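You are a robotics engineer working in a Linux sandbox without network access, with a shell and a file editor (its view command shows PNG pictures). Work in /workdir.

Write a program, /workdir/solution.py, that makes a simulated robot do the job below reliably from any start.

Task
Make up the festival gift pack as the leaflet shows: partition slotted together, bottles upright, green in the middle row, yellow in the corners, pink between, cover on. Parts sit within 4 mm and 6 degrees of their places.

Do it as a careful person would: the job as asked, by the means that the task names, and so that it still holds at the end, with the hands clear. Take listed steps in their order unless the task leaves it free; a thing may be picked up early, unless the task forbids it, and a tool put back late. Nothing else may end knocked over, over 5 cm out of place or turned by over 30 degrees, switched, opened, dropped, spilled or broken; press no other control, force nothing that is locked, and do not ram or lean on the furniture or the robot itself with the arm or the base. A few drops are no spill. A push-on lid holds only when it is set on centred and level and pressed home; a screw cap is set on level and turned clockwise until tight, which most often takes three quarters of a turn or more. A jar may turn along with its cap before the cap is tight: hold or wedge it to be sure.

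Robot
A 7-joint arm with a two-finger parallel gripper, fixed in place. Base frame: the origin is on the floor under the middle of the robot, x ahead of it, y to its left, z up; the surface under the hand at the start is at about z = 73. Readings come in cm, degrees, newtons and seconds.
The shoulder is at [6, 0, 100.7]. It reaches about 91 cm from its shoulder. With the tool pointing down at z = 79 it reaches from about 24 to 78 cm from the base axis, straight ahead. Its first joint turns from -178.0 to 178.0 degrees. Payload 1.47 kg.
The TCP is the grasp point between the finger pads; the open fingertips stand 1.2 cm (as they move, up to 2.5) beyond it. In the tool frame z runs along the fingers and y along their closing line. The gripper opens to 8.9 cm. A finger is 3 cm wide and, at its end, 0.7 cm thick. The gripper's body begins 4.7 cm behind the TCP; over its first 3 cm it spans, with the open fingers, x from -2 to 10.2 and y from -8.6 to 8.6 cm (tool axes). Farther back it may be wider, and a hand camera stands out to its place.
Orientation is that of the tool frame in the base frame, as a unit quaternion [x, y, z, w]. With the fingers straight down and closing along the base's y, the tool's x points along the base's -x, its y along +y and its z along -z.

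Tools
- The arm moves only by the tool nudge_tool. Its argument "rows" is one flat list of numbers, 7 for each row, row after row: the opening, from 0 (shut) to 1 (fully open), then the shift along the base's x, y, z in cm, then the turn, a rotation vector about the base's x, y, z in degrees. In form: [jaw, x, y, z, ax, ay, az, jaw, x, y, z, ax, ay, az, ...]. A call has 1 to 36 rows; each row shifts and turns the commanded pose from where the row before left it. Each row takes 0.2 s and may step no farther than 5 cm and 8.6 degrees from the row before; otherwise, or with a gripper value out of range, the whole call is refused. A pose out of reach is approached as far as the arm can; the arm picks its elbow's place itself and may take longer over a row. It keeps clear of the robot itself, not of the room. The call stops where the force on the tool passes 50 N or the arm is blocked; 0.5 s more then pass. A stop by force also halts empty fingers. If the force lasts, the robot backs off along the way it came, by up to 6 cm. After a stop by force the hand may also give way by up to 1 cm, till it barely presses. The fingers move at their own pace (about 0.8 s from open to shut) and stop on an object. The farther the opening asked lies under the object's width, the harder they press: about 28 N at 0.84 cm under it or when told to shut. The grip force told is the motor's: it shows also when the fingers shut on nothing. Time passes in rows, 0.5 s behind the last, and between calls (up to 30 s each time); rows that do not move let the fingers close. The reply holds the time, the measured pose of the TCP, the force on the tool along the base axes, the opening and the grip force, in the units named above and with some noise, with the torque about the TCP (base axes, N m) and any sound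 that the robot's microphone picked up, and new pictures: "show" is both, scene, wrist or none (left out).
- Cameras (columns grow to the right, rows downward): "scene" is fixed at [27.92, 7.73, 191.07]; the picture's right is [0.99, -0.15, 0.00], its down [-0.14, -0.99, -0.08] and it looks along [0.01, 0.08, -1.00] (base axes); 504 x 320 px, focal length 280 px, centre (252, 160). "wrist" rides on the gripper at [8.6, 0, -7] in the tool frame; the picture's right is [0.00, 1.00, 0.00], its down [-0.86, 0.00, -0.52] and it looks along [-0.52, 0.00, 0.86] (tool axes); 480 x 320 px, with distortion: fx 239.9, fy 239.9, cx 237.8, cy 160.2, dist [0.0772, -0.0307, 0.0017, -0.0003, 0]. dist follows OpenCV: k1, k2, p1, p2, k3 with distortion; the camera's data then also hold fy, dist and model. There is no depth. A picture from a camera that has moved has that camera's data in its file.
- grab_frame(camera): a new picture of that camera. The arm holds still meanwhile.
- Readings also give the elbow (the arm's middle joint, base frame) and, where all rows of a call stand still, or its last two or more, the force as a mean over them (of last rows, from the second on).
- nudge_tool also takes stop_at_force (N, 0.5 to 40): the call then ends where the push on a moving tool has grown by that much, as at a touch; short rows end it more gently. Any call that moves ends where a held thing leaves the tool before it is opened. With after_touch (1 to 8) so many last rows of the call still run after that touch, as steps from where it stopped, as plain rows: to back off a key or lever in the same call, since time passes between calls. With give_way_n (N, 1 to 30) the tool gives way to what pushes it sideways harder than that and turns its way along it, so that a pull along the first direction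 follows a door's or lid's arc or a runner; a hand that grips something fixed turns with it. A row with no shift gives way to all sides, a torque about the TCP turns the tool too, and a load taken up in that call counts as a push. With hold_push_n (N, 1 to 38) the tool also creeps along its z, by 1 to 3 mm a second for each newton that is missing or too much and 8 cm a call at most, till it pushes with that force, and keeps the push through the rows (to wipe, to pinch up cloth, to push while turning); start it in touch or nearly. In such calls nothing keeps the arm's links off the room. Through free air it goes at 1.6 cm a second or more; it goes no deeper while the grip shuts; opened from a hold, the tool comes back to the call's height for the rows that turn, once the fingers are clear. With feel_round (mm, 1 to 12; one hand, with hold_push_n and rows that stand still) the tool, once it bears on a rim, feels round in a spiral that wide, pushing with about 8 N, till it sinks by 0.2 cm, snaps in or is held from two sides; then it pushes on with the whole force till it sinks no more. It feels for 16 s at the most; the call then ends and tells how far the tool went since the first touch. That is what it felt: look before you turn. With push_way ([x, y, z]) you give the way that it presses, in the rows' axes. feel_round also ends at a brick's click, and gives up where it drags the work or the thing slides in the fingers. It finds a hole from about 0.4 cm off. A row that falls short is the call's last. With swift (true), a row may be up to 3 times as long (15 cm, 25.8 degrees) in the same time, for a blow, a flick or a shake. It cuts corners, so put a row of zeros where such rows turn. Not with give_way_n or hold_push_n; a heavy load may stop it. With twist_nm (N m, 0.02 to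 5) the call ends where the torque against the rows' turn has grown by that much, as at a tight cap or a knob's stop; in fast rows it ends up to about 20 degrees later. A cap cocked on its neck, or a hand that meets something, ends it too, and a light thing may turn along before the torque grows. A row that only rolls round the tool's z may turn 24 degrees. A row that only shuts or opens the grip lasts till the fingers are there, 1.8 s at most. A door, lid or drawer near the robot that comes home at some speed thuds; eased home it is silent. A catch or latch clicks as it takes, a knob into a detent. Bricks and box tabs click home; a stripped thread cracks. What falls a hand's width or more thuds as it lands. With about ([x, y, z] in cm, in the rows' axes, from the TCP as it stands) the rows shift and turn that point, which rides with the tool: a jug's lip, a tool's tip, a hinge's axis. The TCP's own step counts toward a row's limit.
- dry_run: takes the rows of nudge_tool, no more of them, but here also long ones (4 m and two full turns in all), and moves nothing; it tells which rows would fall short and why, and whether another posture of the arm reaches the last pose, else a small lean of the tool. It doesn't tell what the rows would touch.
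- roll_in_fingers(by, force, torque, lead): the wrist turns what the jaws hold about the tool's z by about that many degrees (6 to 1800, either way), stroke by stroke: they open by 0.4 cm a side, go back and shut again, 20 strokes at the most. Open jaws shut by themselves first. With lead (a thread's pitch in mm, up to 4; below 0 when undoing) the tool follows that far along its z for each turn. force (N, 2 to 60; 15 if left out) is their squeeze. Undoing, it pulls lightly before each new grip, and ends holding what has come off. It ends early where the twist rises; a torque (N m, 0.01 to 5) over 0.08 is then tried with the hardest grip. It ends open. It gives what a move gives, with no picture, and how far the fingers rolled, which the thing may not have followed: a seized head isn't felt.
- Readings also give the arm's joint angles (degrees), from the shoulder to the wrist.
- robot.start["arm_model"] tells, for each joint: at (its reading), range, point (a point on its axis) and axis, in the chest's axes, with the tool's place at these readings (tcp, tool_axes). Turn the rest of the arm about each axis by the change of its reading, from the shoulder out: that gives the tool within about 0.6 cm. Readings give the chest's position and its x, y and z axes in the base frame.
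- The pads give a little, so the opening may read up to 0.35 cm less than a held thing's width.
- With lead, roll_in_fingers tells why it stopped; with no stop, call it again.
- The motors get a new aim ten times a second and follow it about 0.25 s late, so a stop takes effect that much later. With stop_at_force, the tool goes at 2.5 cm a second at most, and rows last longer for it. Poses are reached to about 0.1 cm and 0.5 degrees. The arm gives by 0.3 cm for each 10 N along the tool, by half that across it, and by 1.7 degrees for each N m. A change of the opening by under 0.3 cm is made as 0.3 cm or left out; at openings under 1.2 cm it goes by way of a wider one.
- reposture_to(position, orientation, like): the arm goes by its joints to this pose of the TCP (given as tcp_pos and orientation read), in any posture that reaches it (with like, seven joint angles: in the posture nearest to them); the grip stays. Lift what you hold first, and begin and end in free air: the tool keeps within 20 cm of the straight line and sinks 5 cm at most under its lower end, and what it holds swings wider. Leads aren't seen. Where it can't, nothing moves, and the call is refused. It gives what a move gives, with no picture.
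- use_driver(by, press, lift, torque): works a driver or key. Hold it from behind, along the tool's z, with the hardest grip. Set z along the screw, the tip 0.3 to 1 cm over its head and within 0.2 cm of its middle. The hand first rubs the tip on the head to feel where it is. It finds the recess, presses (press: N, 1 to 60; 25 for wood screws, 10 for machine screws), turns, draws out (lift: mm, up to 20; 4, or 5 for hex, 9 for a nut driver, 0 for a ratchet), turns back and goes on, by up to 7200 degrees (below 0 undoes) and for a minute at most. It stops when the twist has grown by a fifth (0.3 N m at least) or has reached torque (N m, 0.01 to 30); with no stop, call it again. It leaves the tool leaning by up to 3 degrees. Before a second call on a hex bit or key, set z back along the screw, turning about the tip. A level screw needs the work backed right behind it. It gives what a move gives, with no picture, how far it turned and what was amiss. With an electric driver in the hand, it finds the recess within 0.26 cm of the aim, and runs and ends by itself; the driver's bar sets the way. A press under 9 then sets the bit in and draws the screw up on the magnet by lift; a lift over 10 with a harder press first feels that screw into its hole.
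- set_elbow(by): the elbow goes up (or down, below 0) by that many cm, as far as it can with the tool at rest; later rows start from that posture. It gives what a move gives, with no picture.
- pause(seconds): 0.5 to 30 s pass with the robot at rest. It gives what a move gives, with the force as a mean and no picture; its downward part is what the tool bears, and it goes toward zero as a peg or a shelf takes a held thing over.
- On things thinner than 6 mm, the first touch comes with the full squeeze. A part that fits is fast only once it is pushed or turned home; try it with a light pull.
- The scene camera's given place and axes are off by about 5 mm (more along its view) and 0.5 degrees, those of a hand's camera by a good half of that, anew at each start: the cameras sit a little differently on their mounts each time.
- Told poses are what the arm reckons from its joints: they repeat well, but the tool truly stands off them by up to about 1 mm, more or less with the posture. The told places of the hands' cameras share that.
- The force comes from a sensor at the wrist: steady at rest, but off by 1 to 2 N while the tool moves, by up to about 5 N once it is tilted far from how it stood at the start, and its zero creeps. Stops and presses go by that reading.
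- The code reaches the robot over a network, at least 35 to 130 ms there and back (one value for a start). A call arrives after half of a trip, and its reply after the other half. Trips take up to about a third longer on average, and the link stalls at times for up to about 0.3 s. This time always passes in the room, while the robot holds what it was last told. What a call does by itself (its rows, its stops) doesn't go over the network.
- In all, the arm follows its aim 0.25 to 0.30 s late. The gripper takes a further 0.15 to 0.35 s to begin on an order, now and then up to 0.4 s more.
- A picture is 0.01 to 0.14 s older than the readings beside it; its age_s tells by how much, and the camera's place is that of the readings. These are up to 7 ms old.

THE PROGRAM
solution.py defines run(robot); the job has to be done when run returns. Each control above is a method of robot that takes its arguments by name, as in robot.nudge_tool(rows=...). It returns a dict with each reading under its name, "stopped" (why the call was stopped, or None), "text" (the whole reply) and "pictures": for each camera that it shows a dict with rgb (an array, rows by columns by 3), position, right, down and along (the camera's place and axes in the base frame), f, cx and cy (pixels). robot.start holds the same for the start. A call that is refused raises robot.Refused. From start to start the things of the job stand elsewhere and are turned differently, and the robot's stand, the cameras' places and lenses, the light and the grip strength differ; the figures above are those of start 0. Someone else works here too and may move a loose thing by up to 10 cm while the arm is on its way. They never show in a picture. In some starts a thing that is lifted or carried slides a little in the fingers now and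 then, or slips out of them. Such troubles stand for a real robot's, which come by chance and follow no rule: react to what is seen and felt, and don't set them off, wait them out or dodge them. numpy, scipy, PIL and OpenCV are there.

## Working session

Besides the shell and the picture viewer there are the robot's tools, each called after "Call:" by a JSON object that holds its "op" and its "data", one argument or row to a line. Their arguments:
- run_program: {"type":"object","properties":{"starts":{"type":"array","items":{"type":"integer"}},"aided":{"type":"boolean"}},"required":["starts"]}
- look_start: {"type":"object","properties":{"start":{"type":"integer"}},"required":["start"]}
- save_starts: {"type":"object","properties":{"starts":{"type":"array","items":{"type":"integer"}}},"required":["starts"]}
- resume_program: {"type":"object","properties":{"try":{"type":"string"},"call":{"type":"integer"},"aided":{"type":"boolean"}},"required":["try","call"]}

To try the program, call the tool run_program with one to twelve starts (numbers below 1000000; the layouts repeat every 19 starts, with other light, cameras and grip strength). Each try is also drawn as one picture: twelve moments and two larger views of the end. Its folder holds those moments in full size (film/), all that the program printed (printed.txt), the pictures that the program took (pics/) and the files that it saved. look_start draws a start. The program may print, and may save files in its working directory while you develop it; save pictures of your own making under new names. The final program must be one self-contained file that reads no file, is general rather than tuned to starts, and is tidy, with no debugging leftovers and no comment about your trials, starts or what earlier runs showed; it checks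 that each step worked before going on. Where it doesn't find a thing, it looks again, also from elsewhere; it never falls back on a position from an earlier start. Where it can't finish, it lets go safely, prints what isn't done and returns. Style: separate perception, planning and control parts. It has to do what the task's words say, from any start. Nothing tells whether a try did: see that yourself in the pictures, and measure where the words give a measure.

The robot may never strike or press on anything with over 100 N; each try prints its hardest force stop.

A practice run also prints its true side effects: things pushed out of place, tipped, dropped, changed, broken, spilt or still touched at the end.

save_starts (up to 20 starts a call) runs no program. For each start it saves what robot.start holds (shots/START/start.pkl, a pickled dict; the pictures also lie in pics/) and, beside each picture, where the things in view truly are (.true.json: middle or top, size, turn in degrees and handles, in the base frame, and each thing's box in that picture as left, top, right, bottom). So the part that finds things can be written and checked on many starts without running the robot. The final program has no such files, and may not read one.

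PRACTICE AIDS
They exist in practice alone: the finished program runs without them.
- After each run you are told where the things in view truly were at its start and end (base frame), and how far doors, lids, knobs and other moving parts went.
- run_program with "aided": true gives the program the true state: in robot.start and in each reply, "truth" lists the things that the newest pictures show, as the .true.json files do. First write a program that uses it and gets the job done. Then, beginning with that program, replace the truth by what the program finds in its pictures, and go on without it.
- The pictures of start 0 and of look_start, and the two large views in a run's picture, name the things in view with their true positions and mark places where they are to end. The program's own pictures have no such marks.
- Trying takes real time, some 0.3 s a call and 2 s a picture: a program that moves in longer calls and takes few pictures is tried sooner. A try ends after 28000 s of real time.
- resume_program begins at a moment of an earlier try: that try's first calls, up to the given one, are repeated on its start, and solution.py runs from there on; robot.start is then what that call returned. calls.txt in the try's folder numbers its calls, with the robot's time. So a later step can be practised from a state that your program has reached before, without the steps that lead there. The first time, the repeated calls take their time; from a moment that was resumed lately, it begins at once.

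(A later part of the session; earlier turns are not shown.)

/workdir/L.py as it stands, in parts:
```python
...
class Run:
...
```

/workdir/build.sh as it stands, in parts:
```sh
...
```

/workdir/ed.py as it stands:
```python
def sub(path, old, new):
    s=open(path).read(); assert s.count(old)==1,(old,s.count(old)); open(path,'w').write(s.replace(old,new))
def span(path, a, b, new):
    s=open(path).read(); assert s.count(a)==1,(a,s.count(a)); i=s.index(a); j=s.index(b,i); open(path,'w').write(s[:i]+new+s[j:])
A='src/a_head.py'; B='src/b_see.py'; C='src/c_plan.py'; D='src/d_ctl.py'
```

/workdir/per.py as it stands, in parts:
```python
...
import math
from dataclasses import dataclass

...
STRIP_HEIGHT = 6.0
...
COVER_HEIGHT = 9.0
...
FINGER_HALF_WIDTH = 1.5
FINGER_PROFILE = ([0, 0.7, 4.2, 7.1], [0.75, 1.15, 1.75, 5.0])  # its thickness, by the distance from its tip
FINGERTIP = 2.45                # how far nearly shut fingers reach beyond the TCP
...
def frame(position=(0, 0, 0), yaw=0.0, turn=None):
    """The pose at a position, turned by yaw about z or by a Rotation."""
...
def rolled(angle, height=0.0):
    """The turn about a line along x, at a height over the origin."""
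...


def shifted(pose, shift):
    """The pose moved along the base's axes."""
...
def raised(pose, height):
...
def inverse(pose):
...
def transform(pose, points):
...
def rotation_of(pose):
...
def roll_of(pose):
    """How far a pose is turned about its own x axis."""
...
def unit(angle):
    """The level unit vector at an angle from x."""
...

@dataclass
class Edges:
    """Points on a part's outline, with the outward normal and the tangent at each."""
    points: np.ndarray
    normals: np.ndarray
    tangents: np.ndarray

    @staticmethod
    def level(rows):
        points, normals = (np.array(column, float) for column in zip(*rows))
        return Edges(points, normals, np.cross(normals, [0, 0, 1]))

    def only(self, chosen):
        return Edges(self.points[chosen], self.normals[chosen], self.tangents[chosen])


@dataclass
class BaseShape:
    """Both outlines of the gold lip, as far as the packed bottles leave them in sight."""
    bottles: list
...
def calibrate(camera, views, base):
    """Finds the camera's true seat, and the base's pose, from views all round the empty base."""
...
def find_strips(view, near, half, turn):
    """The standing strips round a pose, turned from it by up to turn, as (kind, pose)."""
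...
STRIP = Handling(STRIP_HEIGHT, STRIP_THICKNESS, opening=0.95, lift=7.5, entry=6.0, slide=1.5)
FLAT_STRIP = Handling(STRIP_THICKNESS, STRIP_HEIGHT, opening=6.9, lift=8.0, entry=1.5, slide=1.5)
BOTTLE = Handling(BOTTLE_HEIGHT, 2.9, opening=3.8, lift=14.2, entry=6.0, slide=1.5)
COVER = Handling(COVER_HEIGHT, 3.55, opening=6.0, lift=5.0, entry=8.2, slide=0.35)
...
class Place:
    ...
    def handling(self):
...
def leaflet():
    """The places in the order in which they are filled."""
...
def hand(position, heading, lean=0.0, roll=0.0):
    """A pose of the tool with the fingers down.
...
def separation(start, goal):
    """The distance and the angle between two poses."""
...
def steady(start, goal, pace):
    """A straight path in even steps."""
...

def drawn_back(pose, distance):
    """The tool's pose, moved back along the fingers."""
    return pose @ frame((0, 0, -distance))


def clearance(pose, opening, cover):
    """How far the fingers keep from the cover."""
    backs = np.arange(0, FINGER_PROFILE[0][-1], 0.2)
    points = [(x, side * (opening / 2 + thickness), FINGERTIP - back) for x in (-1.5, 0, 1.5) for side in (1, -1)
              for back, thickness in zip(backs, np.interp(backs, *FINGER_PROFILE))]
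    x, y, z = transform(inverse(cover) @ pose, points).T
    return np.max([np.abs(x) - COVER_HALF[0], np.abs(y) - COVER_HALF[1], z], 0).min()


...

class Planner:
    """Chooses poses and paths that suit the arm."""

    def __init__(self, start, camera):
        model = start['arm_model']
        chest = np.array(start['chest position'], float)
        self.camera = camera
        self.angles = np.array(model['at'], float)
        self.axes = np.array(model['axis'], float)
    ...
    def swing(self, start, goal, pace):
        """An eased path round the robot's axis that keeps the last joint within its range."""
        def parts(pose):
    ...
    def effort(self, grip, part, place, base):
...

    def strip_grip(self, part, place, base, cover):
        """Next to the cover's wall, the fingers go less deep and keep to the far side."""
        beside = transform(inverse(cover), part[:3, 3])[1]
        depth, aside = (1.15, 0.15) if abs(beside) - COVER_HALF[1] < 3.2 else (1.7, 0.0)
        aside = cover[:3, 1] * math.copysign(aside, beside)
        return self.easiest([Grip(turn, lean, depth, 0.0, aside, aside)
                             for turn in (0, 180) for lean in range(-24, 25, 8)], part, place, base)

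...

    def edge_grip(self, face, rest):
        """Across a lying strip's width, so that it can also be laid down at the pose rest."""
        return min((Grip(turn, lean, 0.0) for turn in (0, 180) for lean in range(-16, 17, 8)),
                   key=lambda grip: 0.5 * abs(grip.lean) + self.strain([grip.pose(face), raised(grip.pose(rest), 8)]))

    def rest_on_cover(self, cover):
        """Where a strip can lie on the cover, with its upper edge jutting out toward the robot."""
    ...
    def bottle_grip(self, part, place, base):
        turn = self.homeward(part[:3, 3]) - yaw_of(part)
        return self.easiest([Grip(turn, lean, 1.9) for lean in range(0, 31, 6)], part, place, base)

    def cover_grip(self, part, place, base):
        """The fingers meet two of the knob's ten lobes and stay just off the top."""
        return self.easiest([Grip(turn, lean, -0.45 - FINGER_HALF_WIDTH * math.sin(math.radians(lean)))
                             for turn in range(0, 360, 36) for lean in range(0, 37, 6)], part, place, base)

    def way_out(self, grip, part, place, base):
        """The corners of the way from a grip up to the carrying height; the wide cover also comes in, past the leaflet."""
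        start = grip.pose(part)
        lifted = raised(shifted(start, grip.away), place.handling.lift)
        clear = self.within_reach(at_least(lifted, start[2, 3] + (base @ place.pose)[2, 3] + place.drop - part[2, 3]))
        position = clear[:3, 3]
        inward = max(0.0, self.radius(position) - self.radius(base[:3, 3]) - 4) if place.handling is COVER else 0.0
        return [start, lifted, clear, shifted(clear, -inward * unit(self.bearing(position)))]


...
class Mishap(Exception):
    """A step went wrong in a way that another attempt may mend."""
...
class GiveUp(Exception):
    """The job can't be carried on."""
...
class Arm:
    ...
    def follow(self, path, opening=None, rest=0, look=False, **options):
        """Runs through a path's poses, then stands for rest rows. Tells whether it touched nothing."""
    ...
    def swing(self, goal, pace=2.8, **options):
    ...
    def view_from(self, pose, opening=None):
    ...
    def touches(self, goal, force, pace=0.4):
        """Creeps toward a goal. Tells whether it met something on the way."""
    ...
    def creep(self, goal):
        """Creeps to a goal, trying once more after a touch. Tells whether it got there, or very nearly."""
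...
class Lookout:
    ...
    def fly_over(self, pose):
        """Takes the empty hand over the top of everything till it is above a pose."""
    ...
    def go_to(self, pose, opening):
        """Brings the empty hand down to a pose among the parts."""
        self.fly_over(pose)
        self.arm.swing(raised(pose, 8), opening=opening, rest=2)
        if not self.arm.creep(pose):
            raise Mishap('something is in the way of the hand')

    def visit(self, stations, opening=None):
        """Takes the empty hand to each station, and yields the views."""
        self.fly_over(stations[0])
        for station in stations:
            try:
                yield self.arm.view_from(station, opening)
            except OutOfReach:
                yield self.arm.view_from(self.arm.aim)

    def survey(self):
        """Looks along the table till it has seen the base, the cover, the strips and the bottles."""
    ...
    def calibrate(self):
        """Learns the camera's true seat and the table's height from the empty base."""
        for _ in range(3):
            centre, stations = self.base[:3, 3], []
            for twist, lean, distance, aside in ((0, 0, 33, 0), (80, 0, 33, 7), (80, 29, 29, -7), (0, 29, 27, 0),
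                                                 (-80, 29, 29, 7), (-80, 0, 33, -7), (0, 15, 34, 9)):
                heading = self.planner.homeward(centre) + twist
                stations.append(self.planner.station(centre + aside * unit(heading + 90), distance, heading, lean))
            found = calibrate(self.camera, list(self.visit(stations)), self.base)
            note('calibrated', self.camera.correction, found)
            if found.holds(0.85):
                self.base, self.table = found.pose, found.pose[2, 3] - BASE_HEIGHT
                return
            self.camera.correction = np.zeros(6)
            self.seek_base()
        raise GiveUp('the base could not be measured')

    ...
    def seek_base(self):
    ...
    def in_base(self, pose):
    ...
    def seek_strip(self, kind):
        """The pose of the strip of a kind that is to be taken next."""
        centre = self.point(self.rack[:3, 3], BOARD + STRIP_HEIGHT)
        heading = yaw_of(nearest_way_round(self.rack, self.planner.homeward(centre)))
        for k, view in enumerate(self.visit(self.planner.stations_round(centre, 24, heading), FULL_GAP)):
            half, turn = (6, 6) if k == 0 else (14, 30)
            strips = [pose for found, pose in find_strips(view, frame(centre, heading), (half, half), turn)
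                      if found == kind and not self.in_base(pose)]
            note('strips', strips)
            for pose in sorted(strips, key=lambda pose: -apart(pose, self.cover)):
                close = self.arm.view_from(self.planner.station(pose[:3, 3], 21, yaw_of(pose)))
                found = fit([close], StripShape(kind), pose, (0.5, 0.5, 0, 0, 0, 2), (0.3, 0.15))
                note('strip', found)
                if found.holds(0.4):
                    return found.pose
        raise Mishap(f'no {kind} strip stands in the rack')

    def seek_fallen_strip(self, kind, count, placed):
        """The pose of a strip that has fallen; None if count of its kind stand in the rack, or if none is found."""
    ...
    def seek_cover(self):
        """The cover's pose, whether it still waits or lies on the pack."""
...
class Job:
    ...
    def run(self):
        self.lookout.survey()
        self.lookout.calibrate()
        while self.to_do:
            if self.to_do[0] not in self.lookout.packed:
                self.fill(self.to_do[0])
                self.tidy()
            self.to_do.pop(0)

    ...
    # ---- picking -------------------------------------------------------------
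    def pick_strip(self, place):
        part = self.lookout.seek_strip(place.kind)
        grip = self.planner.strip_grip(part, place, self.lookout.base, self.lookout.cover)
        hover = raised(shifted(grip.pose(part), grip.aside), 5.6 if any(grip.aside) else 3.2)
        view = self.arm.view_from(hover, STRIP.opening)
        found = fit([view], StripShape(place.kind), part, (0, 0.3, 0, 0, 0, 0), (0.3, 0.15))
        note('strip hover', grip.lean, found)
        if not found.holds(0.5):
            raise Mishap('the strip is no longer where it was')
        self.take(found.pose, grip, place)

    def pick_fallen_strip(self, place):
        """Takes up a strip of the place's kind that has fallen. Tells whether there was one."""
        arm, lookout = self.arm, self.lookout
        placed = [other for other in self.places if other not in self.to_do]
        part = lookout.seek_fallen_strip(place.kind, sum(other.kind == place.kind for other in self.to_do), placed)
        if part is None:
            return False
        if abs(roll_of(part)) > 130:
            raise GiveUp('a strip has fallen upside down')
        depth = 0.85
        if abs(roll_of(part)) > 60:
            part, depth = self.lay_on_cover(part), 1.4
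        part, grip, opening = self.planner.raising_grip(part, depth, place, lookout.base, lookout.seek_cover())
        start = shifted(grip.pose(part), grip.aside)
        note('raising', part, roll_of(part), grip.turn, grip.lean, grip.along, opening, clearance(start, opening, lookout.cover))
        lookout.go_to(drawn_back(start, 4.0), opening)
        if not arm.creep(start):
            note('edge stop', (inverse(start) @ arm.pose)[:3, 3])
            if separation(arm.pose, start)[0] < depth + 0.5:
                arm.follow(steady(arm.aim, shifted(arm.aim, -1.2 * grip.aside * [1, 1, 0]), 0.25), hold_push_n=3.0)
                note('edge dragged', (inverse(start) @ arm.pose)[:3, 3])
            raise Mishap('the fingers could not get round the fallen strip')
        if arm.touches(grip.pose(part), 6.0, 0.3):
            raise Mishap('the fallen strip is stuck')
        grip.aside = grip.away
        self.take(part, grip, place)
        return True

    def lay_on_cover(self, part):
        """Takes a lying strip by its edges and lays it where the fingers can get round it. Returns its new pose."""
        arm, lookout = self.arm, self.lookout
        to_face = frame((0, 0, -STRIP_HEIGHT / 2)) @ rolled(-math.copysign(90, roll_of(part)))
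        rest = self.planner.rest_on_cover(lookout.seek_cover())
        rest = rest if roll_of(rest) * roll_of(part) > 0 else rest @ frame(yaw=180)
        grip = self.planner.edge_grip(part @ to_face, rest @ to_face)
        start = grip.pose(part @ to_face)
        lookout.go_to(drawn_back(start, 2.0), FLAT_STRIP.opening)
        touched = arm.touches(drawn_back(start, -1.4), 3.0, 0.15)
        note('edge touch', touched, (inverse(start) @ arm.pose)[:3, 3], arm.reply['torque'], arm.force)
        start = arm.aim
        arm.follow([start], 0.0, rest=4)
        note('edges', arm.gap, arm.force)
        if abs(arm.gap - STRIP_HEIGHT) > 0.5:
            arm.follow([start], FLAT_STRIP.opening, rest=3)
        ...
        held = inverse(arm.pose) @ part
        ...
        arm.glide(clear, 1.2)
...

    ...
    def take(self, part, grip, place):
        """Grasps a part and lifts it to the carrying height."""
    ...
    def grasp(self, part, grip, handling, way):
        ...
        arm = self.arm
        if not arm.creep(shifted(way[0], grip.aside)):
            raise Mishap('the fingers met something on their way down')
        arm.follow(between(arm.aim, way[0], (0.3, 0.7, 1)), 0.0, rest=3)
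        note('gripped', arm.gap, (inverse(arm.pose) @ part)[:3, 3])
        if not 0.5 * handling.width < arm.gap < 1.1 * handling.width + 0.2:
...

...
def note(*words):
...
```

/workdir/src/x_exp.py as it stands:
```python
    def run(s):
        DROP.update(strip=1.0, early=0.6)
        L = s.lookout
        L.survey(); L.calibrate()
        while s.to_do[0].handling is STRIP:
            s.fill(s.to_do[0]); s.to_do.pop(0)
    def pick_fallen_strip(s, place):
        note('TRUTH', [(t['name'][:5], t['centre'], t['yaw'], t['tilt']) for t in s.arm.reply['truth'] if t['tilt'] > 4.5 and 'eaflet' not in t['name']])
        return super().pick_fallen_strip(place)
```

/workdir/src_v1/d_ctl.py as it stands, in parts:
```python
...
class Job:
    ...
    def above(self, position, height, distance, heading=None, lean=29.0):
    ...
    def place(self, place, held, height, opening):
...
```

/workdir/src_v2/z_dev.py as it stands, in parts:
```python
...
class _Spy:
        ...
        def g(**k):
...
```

```bash
cd /workdir && python - <<'EOF'
from ed import *
sub(A,"([0, 0.7, 4.2, 7.1], [0.75, 1.15, 1.75, 5.0])","([0, 0.7, 0.8, 4.2, 7.1], [0.75, 0.75, 1.55, 1.75, 5.0])")
span(C,"@dataclass\nclass Grip:","class Planner:",'''@dataclass
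class Grip:
    """How the hand takes a part from above."""
    turn: float                 # the hand's heading in the part's frame
    lean: float
    depth: float                # of the middle of the fingertips, under the part's top
    opening: float
    along: float = 0.0          # from the part's middle
    askew: np.ndarray = field(default_factory=frame)    # how the open fingers come in, in the part's frame

    def pose(self, part):
        return part @ hand((self.along, 0, -self.depth), self.turn, self.lean) @ frame((0, 0, -FINGERTIP))

    def entry(self, part, height=0.0):
        """The pose of the open fingers round the part, or at a height on their way in."""
        return self.pose(part @ self.askew @ frame((0, 0, height)))


''')
span(C,"def drawn_back(","def clearance(","")
sub(A,"from dataclasses import dataclass","from dataclasses import dataclass, field")
span(C,"    def strip_grip(","    def edge_grip(",'''    def strip_grip(self, part, depths, place, base, cover):
        """The grip for a strip, clear of the cover, and the strip's pose in it.

        The fingers first tip a leaning strip up about its lower edge.
        """
        upright = part @ rolled(-np.clip(roll_of(part), -45, 45), -STRIP_HEIGHT)
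        to_cover = np.sign(transform(inverse(part), cover[:3, 3] - [0, 0, COVER_HEIGHT / 2])[1])

        def option(depth, roll, along, turn, lean):
            angle = np.clip(roll_of(upright) + roll - roll_of(part), -50, 50)
            slant = depth * math.tan(math.radians(angle))
            grip = Grip(turn, lean, depth, STRIP.opening + abs(slant), along,
                        inverse(upright) @ part @ rolled(angle) @ frame((0, -slant / 2, 0)))
            room = clearance(grip.entry(upright), grip.opening, cover)
            grip.askew = grip.askew @ frame((0, to_cover * min(0.0, room - 0.05), 0))
            return (self.effort(grip, upright, place, base) + 0.1 * abs(roll) + 0.5 * abs(along) - depth
                    + 15 * np.clip(0.15 - room, 0.0, 0.5), grip)

        choices = itertools.product(depths, range(-21, 22, 7), (-5, 0, 5), (0, 180), range(-24, 25, 8))
        return upright, min((option(*choice) for choice in choices), key=lambda entry: entry[0])[1]

''')
sub(C,"Grip(turn, lean, 0.0) for","Grip(turn, lean, 0.0, FLAT_STRIP.opening) for")
sub(C,"Grip(turn, lean, 1.9) for lean in range(0, 31, 6)], part","Grip(turn, lean, 1.9, BOTTLE.opening) for lean in range(0, 31, 6)], part")
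sub(C,"math.sin(math.radians(lean)))\n","math.sin(math.radians(lean)), COVER.opening)\n")
sub(C,"raised(shifted(start, grip.away), place.handling.lift)","raised(start, place.handling.lift)")
span(D,"    def pick_strip(","        view = self.arm.view_from(hover",'''    def pick_strip(self, place):
        lookout = self.lookout
        part, grip = self.planner.strip_grip(lookout.seek_strip(place.kind), (1.7, 1.15), place, lookout.base, lookout.cover)
''')
sub(D,"self.arm.view_from(hover, STRIP.opening)","self.arm.view_from(grip.entry(part, 5.6), grip.opening)")
sub(D,"note('strip hover', grip.lean, found)","note('strip hover', grip.lean, grip.depth, roll_of(grip.askew), grip.askew[1, 3], grip.along, found)")
span(D,"        placed = [other for other in self.places","    def lay_on_cover(",'''        cover = lookout.seek_cover()
        placed = [other for other in self.places if other not in self.to_do]
        part = lookout.seek_fallen_strip(place.kind, sum(other.kind == place.kind for other in self.to_do), placed)
        if part is None:
            return False
        if abs(roll_of(part)) > 130:
            raise GiveUp('a strip has fallen upside down')
        depth = 0.85
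        if abs(roll_of(part)) > 60:
            part, depth = self.lay_on_cover(part), 1.4
        part, grip = self.planner.strip_grip(part, [depth], place, lookout.base, cover)
        note('raising', part, roll_of(part), grip.turn, grip.lean, grip.along, grip.opening, roll_of(grip.askew), clearance(grip.entry(part), grip.opening, cover))
        lookout.go_to(grip.entry(part, 10), grip.opening)
        if not arm.creep(grip.entry(part)):
            note('edge stop', (inverse(grip.entry(part)) @ arm.pose)[:3, 3])
            if separation(arm.pose, grip.entry(part))[0] < depth + 0.5:
                arm.follow(steady(arm.aim, frame((*grip.pose(part)[:2, 3], arm.aim[2, 3]), turn=rotation_of(arm.aim)), 0.25), hold_push_n=3.0)
                note('edge dragged', (inverse(grip.pose(part)) @ arm.pose)[:3, 3])
            raise Mishap('the fingers could not get round the fallen strip')
        self.take(part, grip, place)
        return True

''')
sub(D,"self.planner.rest_on_cover(lookout.seek_cover())","self.planner.rest_on_cover(lookout.cover)")
span(D,"        start = grip.pose(part @ to_face)","        note('edge touch'",'''        start = grip.pose(part @ to_face)
        lookout.go_to(grip.entry(part @ to_face, 12), grip.opening)
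        if not arm.creep(grip.entry(part @ to_face, 0.8)):
            raise Mishap('there is no room for the fingers round the fallen strip')
        touched = arm.touches(grip.entry(part @ to_face, -1.4), 3.0, 0.15)
''')
span(D,'''        """Brings the empty hand down to a pose among the parts."""''',"    def visit(",'''        self.fly_over(pose)
        self.arm.swing(pose, opening=opening, rest=2)

''')
span(D,"        if not arm.creep(shifted(way[0], grip.aside)):","        note('gripped'",'''        if not (arm.creep(grip.entry(part)) and arm.creep(way[0])):
            raise Mishap('the fingers met something on their way down')
        arm.follow([arm.aim], 0.0, rest=5)
''')
sub(D,'''            self.camera.correction = np.zeros(6)
            self.seek_base()''','''            self.camera.correction = np.zeros(6)
            self.seek_base()''')
sub(D,"        self.lookout.calibrate()\n","        self.lookout.calibrate()\n        self.lookout.seek_cover()\n")
sub(D,'''            strips = [pose for found, pose in find_strips(view, frame(centre, heading), (half, half), turn)
                      if found == kind and not self.in_base(pose)]
''','''            strips = [pose for found, pose in find_strips(view, frame(centre, heading), (half, half), turn)
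                      if found == kind and not self.in_base(pose)]
''')
sub('src/x_exp.py',"L.survey(); L.calibrate()","L.survey(); L.calibrate(); L.seek_cover()")
EOF
./build.sh drop 1 src/x_exp.py; cat > t52.py <<'EOF'
from L import *
import time
R=Run('021_start8'); pl=Planner(R.start,R.cam)
cover=frame((61.3,47.9,82.8),78.3); n=unit(-11.7)
for gap,roll,z,depths in ((2.0,0,79.8,(1.7,1.15)),(1.65,0,79.8,(1.7,1.15)),(2.35,0,79.8,(1.7,1.15)),(4.3,0,79.8,(1.7,1.15)),(3.9,0,79.8,(1.7,1.15)),(1.8,30,80.6,[.85]),(0.15,20,81.2,[.85]),(2,3,80.9,[.85]),(-2.2+4.4,-90,82.95,[1.4])):
    t=time.time()
    part=frame(cover[:3,3]-(8.8+gap)*n+[0,0,z-82.8],78.3)@rolled(roll); u,g=pl.strip_grip(part,depths,leaflet()[0],frame((56.9,15.6,79),-16),cover)
    print(gap,roll,f'{time.time()-t:.1f}s',round(roll_of(u)),g.turn,g.lean,g.depth,round(g.opening,2),g.along,round(roll_of(g.askew)),g.askew[:3,3],round(clearance(g.entry(u),g.opening,cover),2),round(clearance(g.pose(u),g.opening,cover),2))
EOF
python t52.py
```

```text
2.0 0 0.3s 0 180 0 1.15 1.09 0 -7 [ 0.    0.17 -0.02] 0.05 -0.27
1.65 0 0.3s 0 180 0 1.7 0.95 0 0 [0.   0.61 0.  ] -0.19 -0.56
2.35 0 0.2s 0 180 0 1.7 1.16 0 -7 [ 0.    0.1  -0.01] 0.2 -0.2
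4.3 0 0.2s 0 180 0 1.7 0.95 0 0 [0. 0. 0.] 0.73 0.73
3.9 0 0.2s 0 180 0 1.7 0.95 0 0 [0. 0. 0.] 0.55 0.55
1.8 30 0.1s 0 180 0 0.85 1.96 0 -20 [ 0.   -2.36 -1.04] 0.04 2.07
0.15 20 0.1s 0 180 8 0.85 1.26 0 0 [ 0.    0.02 -0.36] -0.06 -0.06
2 3 0.1s 0 180 0 0.85 1.33 0 -21 [ 0.   -0.14 -0.08] 0.09 -0.01
2.2 -90 0.1s -45 180 0 1.4 2.35 0 0 [-0.    3.54 -1.76] 1.02 2.04
```

```bash
cd /workdir && ls && wc -l src/*.py src_v2/*.py && cat build.sh && cat src/a_head.py
```

```text
L.py
build.sh
cl.py
crop.py
dbg.py
e1.py
e2.py
e3.py
e4.py
ed.py
endcheck.py
final.py
g1.py
g2.py
g3.py
lg.py
mont.py
moved.py
moves.py
per.py
pics
proto.py
rep.py
runs
sheet.py
shots
show.py
solution.py
src
src_v1
src_v2
start0
t0.py
t1.py
t2.py
t20.py
t21.py
t22.py
t23.py
t24.py
t25.py
t26.py
t27.py
t28.py
t29.py
t3.py
t30.py
t31.py
t32.py
t33.py
t34.py
t4.py
t40.py
t41.py
t42.py
t5.py
t50.py
t51.py
t52.py
t6.py
t7.py
t8.py
t9.py
v
x0.npy
x1.npy
xlib.py
   155 src/a_head.py
   545 src/b_see.py
   160 src/b_stray.py
   312 src/c_plan.py
   645 src/d_ctl.py
     9 src/x_exp.py
    34 src/y_drop.py
    38 src/z_dev.py
   121 src_v2/a_head.py
   539 src_v2/b_see.py
   265 src_v2/c_plan.py
   548 src_v2/d_ctl.py
    16 src_v2/x_exp.py
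    34 src_v2/y_drop.py
    38 src_v2/z_dev.py
  3459 total
#!/bin/bash
# dev build: solution.py with logging.  "./build.sh final": the clean program.  "./build.sh drop SEED [extra.py]": drops parts on purpose
cd /workdir; cat src/a_head.py src/b_see.py src/b_stray.py src/c_plan.py src/d_ctl.py > /tmp/all.py
grep -v '^ *note(' /tmp/all.py > final.py
(cat /tmp/all.py; printf '\n\ndef note(*words):\n    pass\n') > per.py
if [ "$1" = final ]; then cp final.py solution.py
elif [ "$1" = drop ]; then (cat /tmp/all.py src/y_drop.py $3; echo "SEED = $2"; cat src/z_dev.py) > solution.py
else cat /tmp/all.py src/z_dev.py > solution.py; fi
python -c "import solution, final, per"
"""Makes up the festival gift pack: partition, twelve bottles, cover.

Lengths are in cm, angles in degrees, forces in N. A pose is a 4 x 4 matrix in
the base frame. A part's own frame sits in the middle of its top face, with x
along its length and z up.
"""
import contextlib
import itertools
import math
from dataclasses import dataclass, field

import cv2
import numpy as np
from scipy.ndimage import gaussian_filter1d, map_coordinates
from scipy.optimize import least_squares
from scipy.spatial.transform import Rotation

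# =============================================================================
# The parts and the hand
# =============================================================================
TABLE_Z = 73.0                  # first guess; the base gives the true height
BOARD = 0.8                     # thickness of the boards that the parts wait on

BASE_HEIGHT = 6.0               # the base's frame is level with its gold lip
BASE_DEPTH = 5.2
LIP_HALF = (10.45, 7.8)
LIP_SECTION = np.array([[0, 0], [0, -1.0], [0.3, 0], [0.6, -0.45], [0.6, -1.0]])
LEDGE_DEPTH = 1.0               # the cover stands on the ledge round the lip
PITCH = 5.3                     # from cell to cell

STRIP_HEIGHT = 6.0
STRIP_THICKNESS = 0.3
STRIP_SPACING = 2.3             # in the rack
STRIP_TOPS = {                  # the stretches of each strip's upper edge
    'long': [(-10.25, -5.8), (-4.8, -0.5), (0.5, 4.8), (5.8, 10.25)],
    'short': [(-7.55, 7.55)],
}
STRIP_LENGTH = {'long': 20.7, 'short': 15.4}
STRIP_SLOTS = {                 # their middles, along the strip and up from its centre
    'long': [(-PITCH, 1.5), (0, 1.5), (PITCH, 1.5)],
    'short': [(-PITCH / 2, -1.5), (PITCH / 2, -1.5)],
}

BOTTLE_COUNT = 12
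BOTTLE_HEIGHT = 12.4
CAP_RADIUS = 1.41               # at the rim of its top
CAP_ROUNDING = 0.1              # how far that rim lies under the top
BOTTLE_PROFILE = ([0, 1.8, 2.2, 5.0, BOTTLE_HEIGHT], [1.5, 1.5, 1.3, 2.25, 2.25])
COLOURS = ('green', 'pink', 'yellow')

COVER_HEIGHT = 9.0
COVER_HALF = (11.45, 8.8)
RIBBON_HALF_WIDTH = 1.1
KNOB_RADIUS = 1.85

FULL_GAP = 8.88
FINGER_HALF_WIDTH = 1.5
FINGER_PROFILE = ([0, 0.7, 0.8, 4.2, 7.1], [0.75, 0.75, 1.55, 1.75, 5.0])  # its thickness, by the distance from its tip
FINGERTIP = 2.45                # how far nearly shut fingers reach beyond the TCP


# =============================================================================
# Geometry
# =============================================================================
def frame(position=(0, 0, 0), yaw=0.0, turn=None):
    """The pose at a position, turned by yaw about z or by a Rotation."""
    pose = np.eye(4)
    if turn is None:
        turn = Rotation.from_euler('z', yaw, degrees=True)
    pose[:3, :3] = turn.as_matrix()
    pose[:3, 3] = position
    return pose


def small_move(six):
    """The pose for a shift and a rotation vector."""
    return frame(six[:3], turn=Rotation.from_rotvec(six[3:], degrees=True))


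def small_moves(sixes):
    """The poses for an array of shifts and rotation vectors."""
    poses = np.tile(np.eye(4), (len(sixes), 1, 1))
    poses[:, :3, :3] = Rotation.from_rotvec(sixes[:, 3:], degrees=True).as_matrix()
    poses[:, :3, 3] = sixes[:, :3]
    return poses


def rolled(angle, height=0.0):
    """The turn about a line along x, at a height over the origin."""
    return frame((0, 0, height)) @ small_move((0, 0, 0, angle, 0, 0)) @ frame((0, 0, -height))


def shifted(pose, shift):
    """The pose moved along the base's axes."""
    return frame(shift) @ pose


def raised(pose, height):
    return shifted(pose, (0, 0, height))


def inverse(pose):
    return np.linalg.inv(pose)


def transform(pose, points):
    return np.asarray(points, float) @ pose[:3, :3].T + pose[:3, 3]


def rotation_of(pose):
    return Rotation.from_matrix(pose[:3, :3])


def yaw_of(pose):
    """The yaw, taken from the y axis so that a lean about y doesn't change it."""
    return math.degrees(math.atan2(-pose[0, 1], pose[1, 1]))


def yaw_along(pose):
    """The yaw, taken from the x axis so that a roll about x doesn't change it."""
    return math.degrees(math.atan2(pose[1, 0], pose[0, 0]))


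def tilt_of(pose):
    return math.degrees(math.acos(min(1.0, abs(pose[2, 2]))))


def roll_of(pose):
    """How far a pose is turned about its own x axis."""
    return math.degrees(math.atan2(pose[2, 1], pose[2, 2]))


def wrap(angle, period=360.0):
    return (angle + period / 2) % period - period / 2


def normalised(vectors):
    return vectors / (np.linalg.norm(vectors, axis=-1, keepdims=True) + 1e-9)


def unit(angle):
    """The level unit vector at an angle from x."""
    return np.array([math.cos(math.radians(angle)), math.sin(math.radians(angle)), 0.0])


def nearest_way_round(pose, yaw):
    """The pose of a part whose two ends are alike, named so that its yaw is nearest to the one given."""
    return pose @ frame(yaw=180 * round(wrap(yaw - yaw_of(pose)) / 180))


def apart(a, b):
    """The level distance between two poses."""
    return float(np.linalg.norm(a[:2, 3] - b[:2, 3]))
```

```bash
cd /workdir && cat src/c_plan.py
```

```text
# =============================================================================
# Planning: where the parts go
# =============================================================================
CARRY_HEIGHT = 15.0             # of a carried part's underside, over the table


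@dataclass
class Handling:
    """What the hand has to know of a kind of part."""
    height: float
    width: float                # between the shut fingers
    opening: float              # to take it and to let it go, clear of its neighbours
    lift: float                 # how far it has to rise straight up from where it waits
    entry: float                # how far over its seat it can first touch the pack
    slide: float                # how far it may have slid down in the fingers unseen


STRIP = Handling(STRIP_HEIGHT, STRIP_THICKNESS, opening=0.95, lift=7.5, entry=6.0, slide=1.5)
FLAT_STRIP = Handling(STRIP_THICKNESS, STRIP_HEIGHT, opening=6.9, lift=8.0, entry=1.5, slide=1.5)
BOTTLE = Handling(BOTTLE_HEIGHT, 2.9, opening=3.8, lift=14.2, entry=6.0, slide=1.5)
COVER = Handling(COVER_HEIGHT, 3.55, opening=6.0, lift=5.0, entry=8.2, slide=0.35)


@dataclass(eq=False)
class Place:
    """Where a part ends up, in the base's frame."""
    kind: str                   # 'long' or 'short' for a strip, a bottle's colour, or 'cover'
    pose: np.ndarray

    @property
    def handling(self):
        return STRIP if self.kind in STRIP_TOPS else BOTTLE if self.kind in COLOURS else COVER

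    @property
    def name(self):
        return self.kind + (' strip' if self.handling is STRIP else ' bottle' if self.handling is BOTTLE else '')

    @property
    def drop(self):
        """From the carrying height down to the seat."""
        return CARRY_HEIGHT + self.handling.height - BASE_HEIGHT - self.pose[2, 3]


def leaflet():
    """The places in the order in which they are filled."""
    def strips(kind, spots, yaw):
        return [Place(kind, frame((x * PITCH, y * PITCH, STRIP_HEIGHT - BASE_DEPTH), yaw)) for x, y in spots]

    def bottles(colour, columns, rows):
        return [Place(colour, frame((x * PITCH, y * PITCH, BOTTLE_HEIGHT - BASE_DEPTH))) for y in rows for x in columns]

    return (strips('long', [(0, 0.5), (0, -0.5)], 0)
            + strips('short', [(0, 0), (1, 0), (-1, 0)], 90)
            + bottles('green', (-0.5, 0.5, -1.5, 1.5), (0,))
            + bottles('pink', (-0.5, 0.5), (1, -1))
            + bottles('yellow', (-1.5, 1.5), (1, -1))
            + [Place('cover', frame((0, 0, COVER_HEIGHT - LEDGE_DEPTH)))])


# =============================================================================
# Planning: poses and paths of the hand
# =============================================================================
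TRAVEL_HEIGHT = 25.0            # of the empty hand, over the table
UPRIGHT_CAMERA = 29.0           # the lean at which the camera looks straight down


def hand(position, heading, lean=0.0, roll=0.0):
    """A pose of the tool with the fingers down.

    The camera looks along the heading; a lean swings the fingertips toward the camera's side, a roll sideways.
    """
    turn = Rotation.from_euler('ZXY', [heading, roll, lean], degrees=True) * Rotation.from_quat([0, 1, 0, 0])
    return frame(position, turn=turn)


def at_least(pose, z):
    return raised(pose, max(0.0, z - pose[2, 3]))


def eased(count):
    """Shares of a way, in at least count steps, that begin and end slowly."""
    t = np.linspace(0, 1, max(1, math.ceil(count)) + 1)[1:]
    return t * t * (3 - 2 * t)


def between(start, goal, shares):
    turn = (rotation_of(goal) * rotation_of(start).inv()).as_rotvec()
    return [frame(start[:3, 3] + share * (goal[:3, 3] - start[:3, 3]),
                  turn=Rotation.from_rotvec(share * turn) * rotation_of(start)) for share in shares]


def separation(start, goal):
    """The distance and the angle between two poses."""
    return (np.linalg.norm(goal[:3, 3] - start[:3, 3]),
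            math.degrees((rotation_of(goal) * rotation_of(start).inv()).magnitude()))


def straight(start, goal, pace):
    """An eased straight path; pace is the mean length of a step."""
    length, turn = separation(start, goal)
    return between(start, goal, eased(max(length / pace, turn / 5.0)))


def steady(start, goal, pace):
    """A straight path in even steps."""
    length, turn = separation(start, goal)
    count = max(1, math.ceil(max(length / pace, turn / 8.5)))
    return between(start, goal, np.arange(1, count + 1) / count)


def clearance(pose, opening, cover):
    """How far the fingers keep from the cover."""
    backs = np.arange(0, FINGER_PROFILE[0][-1], 0.2)
    points = [(x, side * (opening / 2 + thickness), FINGERTIP - back) for x in (-1.5, 0, 1.5) for side in (1, -1)
              for back, thickness in zip(backs, np.interp(backs, *FINGER_PROFILE))]
    x, y, z = transform(inverse(cover) @ pose, points).T
    return np.max([np.abs(x) - COVER_HALF[0], np.abs(y) - COVER_HALF[1], z], 0).min()


@dataclass
class Grip:
    """How the hand takes a part from above."""
    turn: float                 # the hand's heading in the part's frame
    lean: float
    depth: float                # of the middle of the fingertips, under the part's top
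    opening: float
    along: float = 0.0          # from the part's middle
    askew: np.ndarray = field(default_factory=frame)    # how the open fingers come in, in the part's frame

    def pose(self, part):
        return part @ hand((self.along, 0, -self.depth), self.turn, self.lean) @ frame((0, 0, -FINGERTIP))

    def entry(self, part, height=0.0):
        """The pose of the open fingers round the part, or at a height on their way in."""
        return self.pose(part @ self.askew @ frame((0, 0, height)))


class Planner:
    """Chooses poses and paths that suit the arm."""

    def __init__(self, start, camera):
        model = start['arm_model']
        chest = np.array(start['chest position'], float)
        self.camera = camera
        self.angles = np.array(model['at'], float)
        self.axes = np.array(model['axis'], float)
        self.points = np.array(model['point'], float) + chest
        self.tool = frame(np.array(model['tcp']) + chest, turn=Rotation.from_matrix(np.transpose(model['tool_axes'])))
        self.shoulder, elbow, wrist = self.points[[1, 3, 5]]
        self.arm_length = np.linalg.norm(elbow - self.shoulder) + np.linalg.norm(wrist - elbow)
        x, y, z = transform(inverse(self.tool), wrist)
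        self.wrist_back, self.wrist_side = -z, math.hypot(x, y)

    # ---- the arm's reach -----------------------------------------------------
    def bearing(self, position):
        return math.degrees(math.atan2(position[1] - self.shoulder[1], position[0] - self.shoulder[0]))

    def radius(self, position):
        return math.hypot(*(position[:2] - self.shoulder[:2]))

    def around(self, bearing, radius, z):
        return np.array([*self.shoulder[:2], z]) + radius * unit(bearing)

    def homeward(self, position):
        """The heading at which the camera looks back at the robot and the last joint is centred."""
        return self.bearing(position) + 180

    def twist(self, pose):
        return wrap(yaw_of(pose) - self.homeward(pose[:3, 3]))

    def spare_reach(self, pose):
        """How far the arm is from being stretched out."""
        flange = transform(pose, (0, 0, -self.wrist_back)) - self.shoulder
        along = flange @ pose[:3, 2]
        across = math.sqrt(flange @ flange - along ** 2)
        return self.arm_length - math.hypot(along, across - self.wrist_side)

    def strain(self, poses):
        """How badly a set of poses suits the arm; 0 is best."""
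        return max(10 * max(0.0, 4.0 - self.spare_reach(p)) + 0.03 * abs(self.twist(p))
                   + max(0.0, abs(self.twist(p)) - 120) for p in poses)

    def within_reach(self, pose):
        """The pose, drawn toward the robot as far as the arm needs."""
        while self.spare_reach(pose) < 1.5 and self.radius(pose[:3, 3]) > 35:
            pose = shifted(pose, -unit(self.bearing(pose[:3, 3])))
        return pose

    def forward(self, angles):
        pose = self.tool
        for point, axis, change in list(zip(self.points, self.axes, angles - self.angles))[::-1]:
            pose = frame(point, turn=Rotation.from_rotvec(axis * change, degrees=True)) @ frame(-point) @ pose
        return pose

    def posture(self, pose):
        """Joint angles for a pose, with the elbow up."""
        def errors(angles):
            miss = inverse(pose) @ self.forward(angles)
            return np.r_[miss[:3, 3], 20 * rotation_of(miss).as_rotvec(), 0.05 * angles[2]]
        guess = [self.bearing(pose[:3, 3]), 10, 0, 100, 0, 70, -self.twist(pose)]
        return least_squares(errors, guess, ftol=1e-3, max_nfev=15).x

    def swing(self, start, goal, pace):
        """An eased path round the robot's axis that keeps the last joint within its range."""
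        def parts(pose):
            position = pose[:3, 3]
            lean = (rotation_of(pose) * rotation_of(hand((0, 0, 0), yaw_of(pose))).inv()).as_rotvec(degrees=True)
            lean = Rotation.from_euler('z', -yaw_of(pose), degrees=True).apply(lean)
            return np.r_[self.bearing(position), self.radius(position), position[2], self.twist(pose), lean]

        def pose_at(values):
            position = self.around(*values[:3])
            lean = frame(turn=Rotation.from_rotvec(values[4:], degrees=True))
            return frame(position, self.homeward(position) + values[3]) @ lean @ hand((0, 0, 0), 0)

        first, change = parts(start), parts(goal) - parts(start)
        length = np.linalg.norm([math.radians(change[0]) * max(first[1], first[1] + change[1]), *change[1:3]])
        turn = np.linalg.norm([change[0] + change[3], *change[4:]])
        return [pose_at(first + change * share) for share in eased(max(length / pace, turn / 5.0))]

    # ---- where to look from --------------------------------------------------
    def station(self, point, distance, heading=None, lean=UPRIGHT_CAMERA, roll=0.0):
        """The tool's pose that puts a point in the middle of the picture, as nearly as the arm can."""
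        pose = hand((0, 0, 0), self.homeward(point) if heading is None else heading, lean, roll)
        return self.within_reach(shifted(pose, point - transform(pose @ self.camera.mount, (0, 0, distance))))

    def stations_round(self, point, distance, heading=None):
        """Stations for a search: straight over a point, then farther off and on all sides."""
        turned = frame(point, self.bearing(point))
        return [self.station(transform(turned, (outward, aside, 0)), distance + farther, heading)
                for outward, aside, farther in ((0, 0, 0), (0, 7, 2), (0, -7, 2), (-9, 0, 8),
                                                (0, 15, 12), (9, 0, 12), (0, -15, 12))]

    def stations_aslant(self, point, heading=None):
        """Stations that show a point from above and aslant from four sides."""
        return [self.station(point, 30, heading, lean, roll)
                for lean, roll in ((UPRIGHT_CAMERA, 0), (22, 27), (0, 0), (22, -27), (52, 0))]

    def stations_over_base(self, over, base):
        """Stations from which the base shows past a part that is carried at the pose over."""
        eye = (over @ self.camera.mount)[:3, 3]
        heading = frame(yaw=yaw_of(over))
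        shift = base[:3, 3] - transform(heading, (11 * (1 - tilt_of(over) / 35), 0, 0)) - eye
        shift[2] = max(0.0, base[2, 3] + 28 - eye[2])
        return [over] + [self.within_reach(shifted(over, shift + transform(heading, offset)))
                         for offset in ((0, 0, 0), (-6, 0, 8), (-3, 9, 8), (-3, -9, 8))]

    # ---- how to take a part and put it down ----------------------------------
    def way_round(self, place, base, held):
        """The turn about the upright with which a held part goes into its place most easily, and the strain."""
        over = raised(base @ place.pose, place.drop)
        turns = [self.homeward(over[:3, 3]) - yaw_of(over @ inverse(held))] if place.handling is BOTTLE else [0, 180]
        return min((self.strain([over @ frame(yaw=turn) @ inverse(held)]), turn) for turn in turns)[::-1]

    def effort(self, grip, part, place, base):
        pose = grip.pose(part)
        return (0.15 * abs(grip.lean) + self.strain([pose, raised(pose, place.handling.lift)])
                + self.way_round(place, base, inverse(pose) @ part)[1])

    def easiest(self, grips, part, place, base):
        return min(grips, key=lambda grip: self.effort(grip, part, place, base))

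    def strip_grip(self, part, depths, place, base, cover):
        """The grip for a strip, clear of the cover, and the strip's pose in it.

        The fingers first tip a leaning strip up about its lower edge.
        """
        upright = part @ rolled(-np.clip(roll_of(part), -45, 45), -STRIP_HEIGHT)
        to_cover = np.sign(transform(inverse(part), cover[:3, 3] - [0, 0, COVER_HEIGHT / 2])[1])

        def option(depth, roll, along, turn, lean):
            angle = np.clip(roll_of(upright) + roll - roll_of(part), -50, 50)
            slant = depth * math.tan(math.radians(angle))
            grip = Grip(turn, lean, depth, STRIP.opening + abs(slant), along,
                        inverse(upright) @ part @ rolled(angle) @ frame((0, -slant / 2, 0)))
            room = clearance(grip.entry(upright), grip.opening, cover)
            grip.askew = grip.askew @ frame((0, to_cover * min(0.0, room - 0.05), 0))
            return (self.effort(grip, upright, place, base) + 0.1 * abs(roll) + 0.5 * abs(along) - depth
                    + 15 * np.clip(0.15 - room, 0.0, 0.5), grip)

        choices = itertools.product(depths, range(-21, 22, 7), (-5, 0, 5), (0, 180), range(-24, 25, 8))
        return upright, min((option(*choice) for choice in choices), key=lambda entry: entry[0])[1]

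    def edge_grip(self, face, rest):
        """Across a lying strip's width, so that it can also be laid down at the pose rest."""
        return min((Grip(turn, lean, 0.0, FLAT_STRIP.opening) for turn in (0, 180) for lean in range(-16, 17, 8)),
                   key=lambda grip: 0.5 * abs(grip.lean) + self.strain([grip.pose(face), raised(grip.pose(rest), 8)]))

    def rest_on_cover(self, cover):
        """Where a strip can lie on the cover, with its upper edge jutting out toward the robot."""
        facing = nearest_way_round(cover, self.bearing(cover[:3, 3]) + 90)
        return facing @ frame((0, COVER_HALF[1] + 2.2, STRIP_THICKNESS / 2)) @ rolled(-90)

    def bottle_grip(self, part, place, base):
        turn = self.homeward(part[:3, 3]) - yaw_of(part)
        return self.easiest([Grip(turn, lean, 1.9, BOTTLE.opening) for lean in range(0, 31, 6)], part, place, base)

    def cover_grip(self, part, place, base):
        """The fingers meet two of the knob's ten lobes and stay just off the top."""
        return self.easiest([Grip(turn, lean, -0.45 - FINGER_HALF_WIDTH * math.sin(math.radians(lean)), COVER.opening)
                             for turn in range(0, 360, 36) for lean in range(0, 37, 6)], part, place, base)

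    def way_out(self, grip, part, place, base):
        """The corners of the way from a grip up to the carrying height; the wide cover also comes in, past the leaflet."""
        start = grip.pose(part)
        lifted = raised(start, place.handling.lift)
        clear = self.within_reach(at_least(lifted, start[2, 3] + (base @ place.pose)[2, 3] + place.drop - part[2, 3]))
        position = clear[:3, 3]
        inward = max(0.0, self.radius(position) - self.radius(base[:3, 3]) - 4) if place.handling is COVER else 0.0
        return [start, lifted, clear, shifted(clear, -inward * unit(self.bearing(position)))]
```

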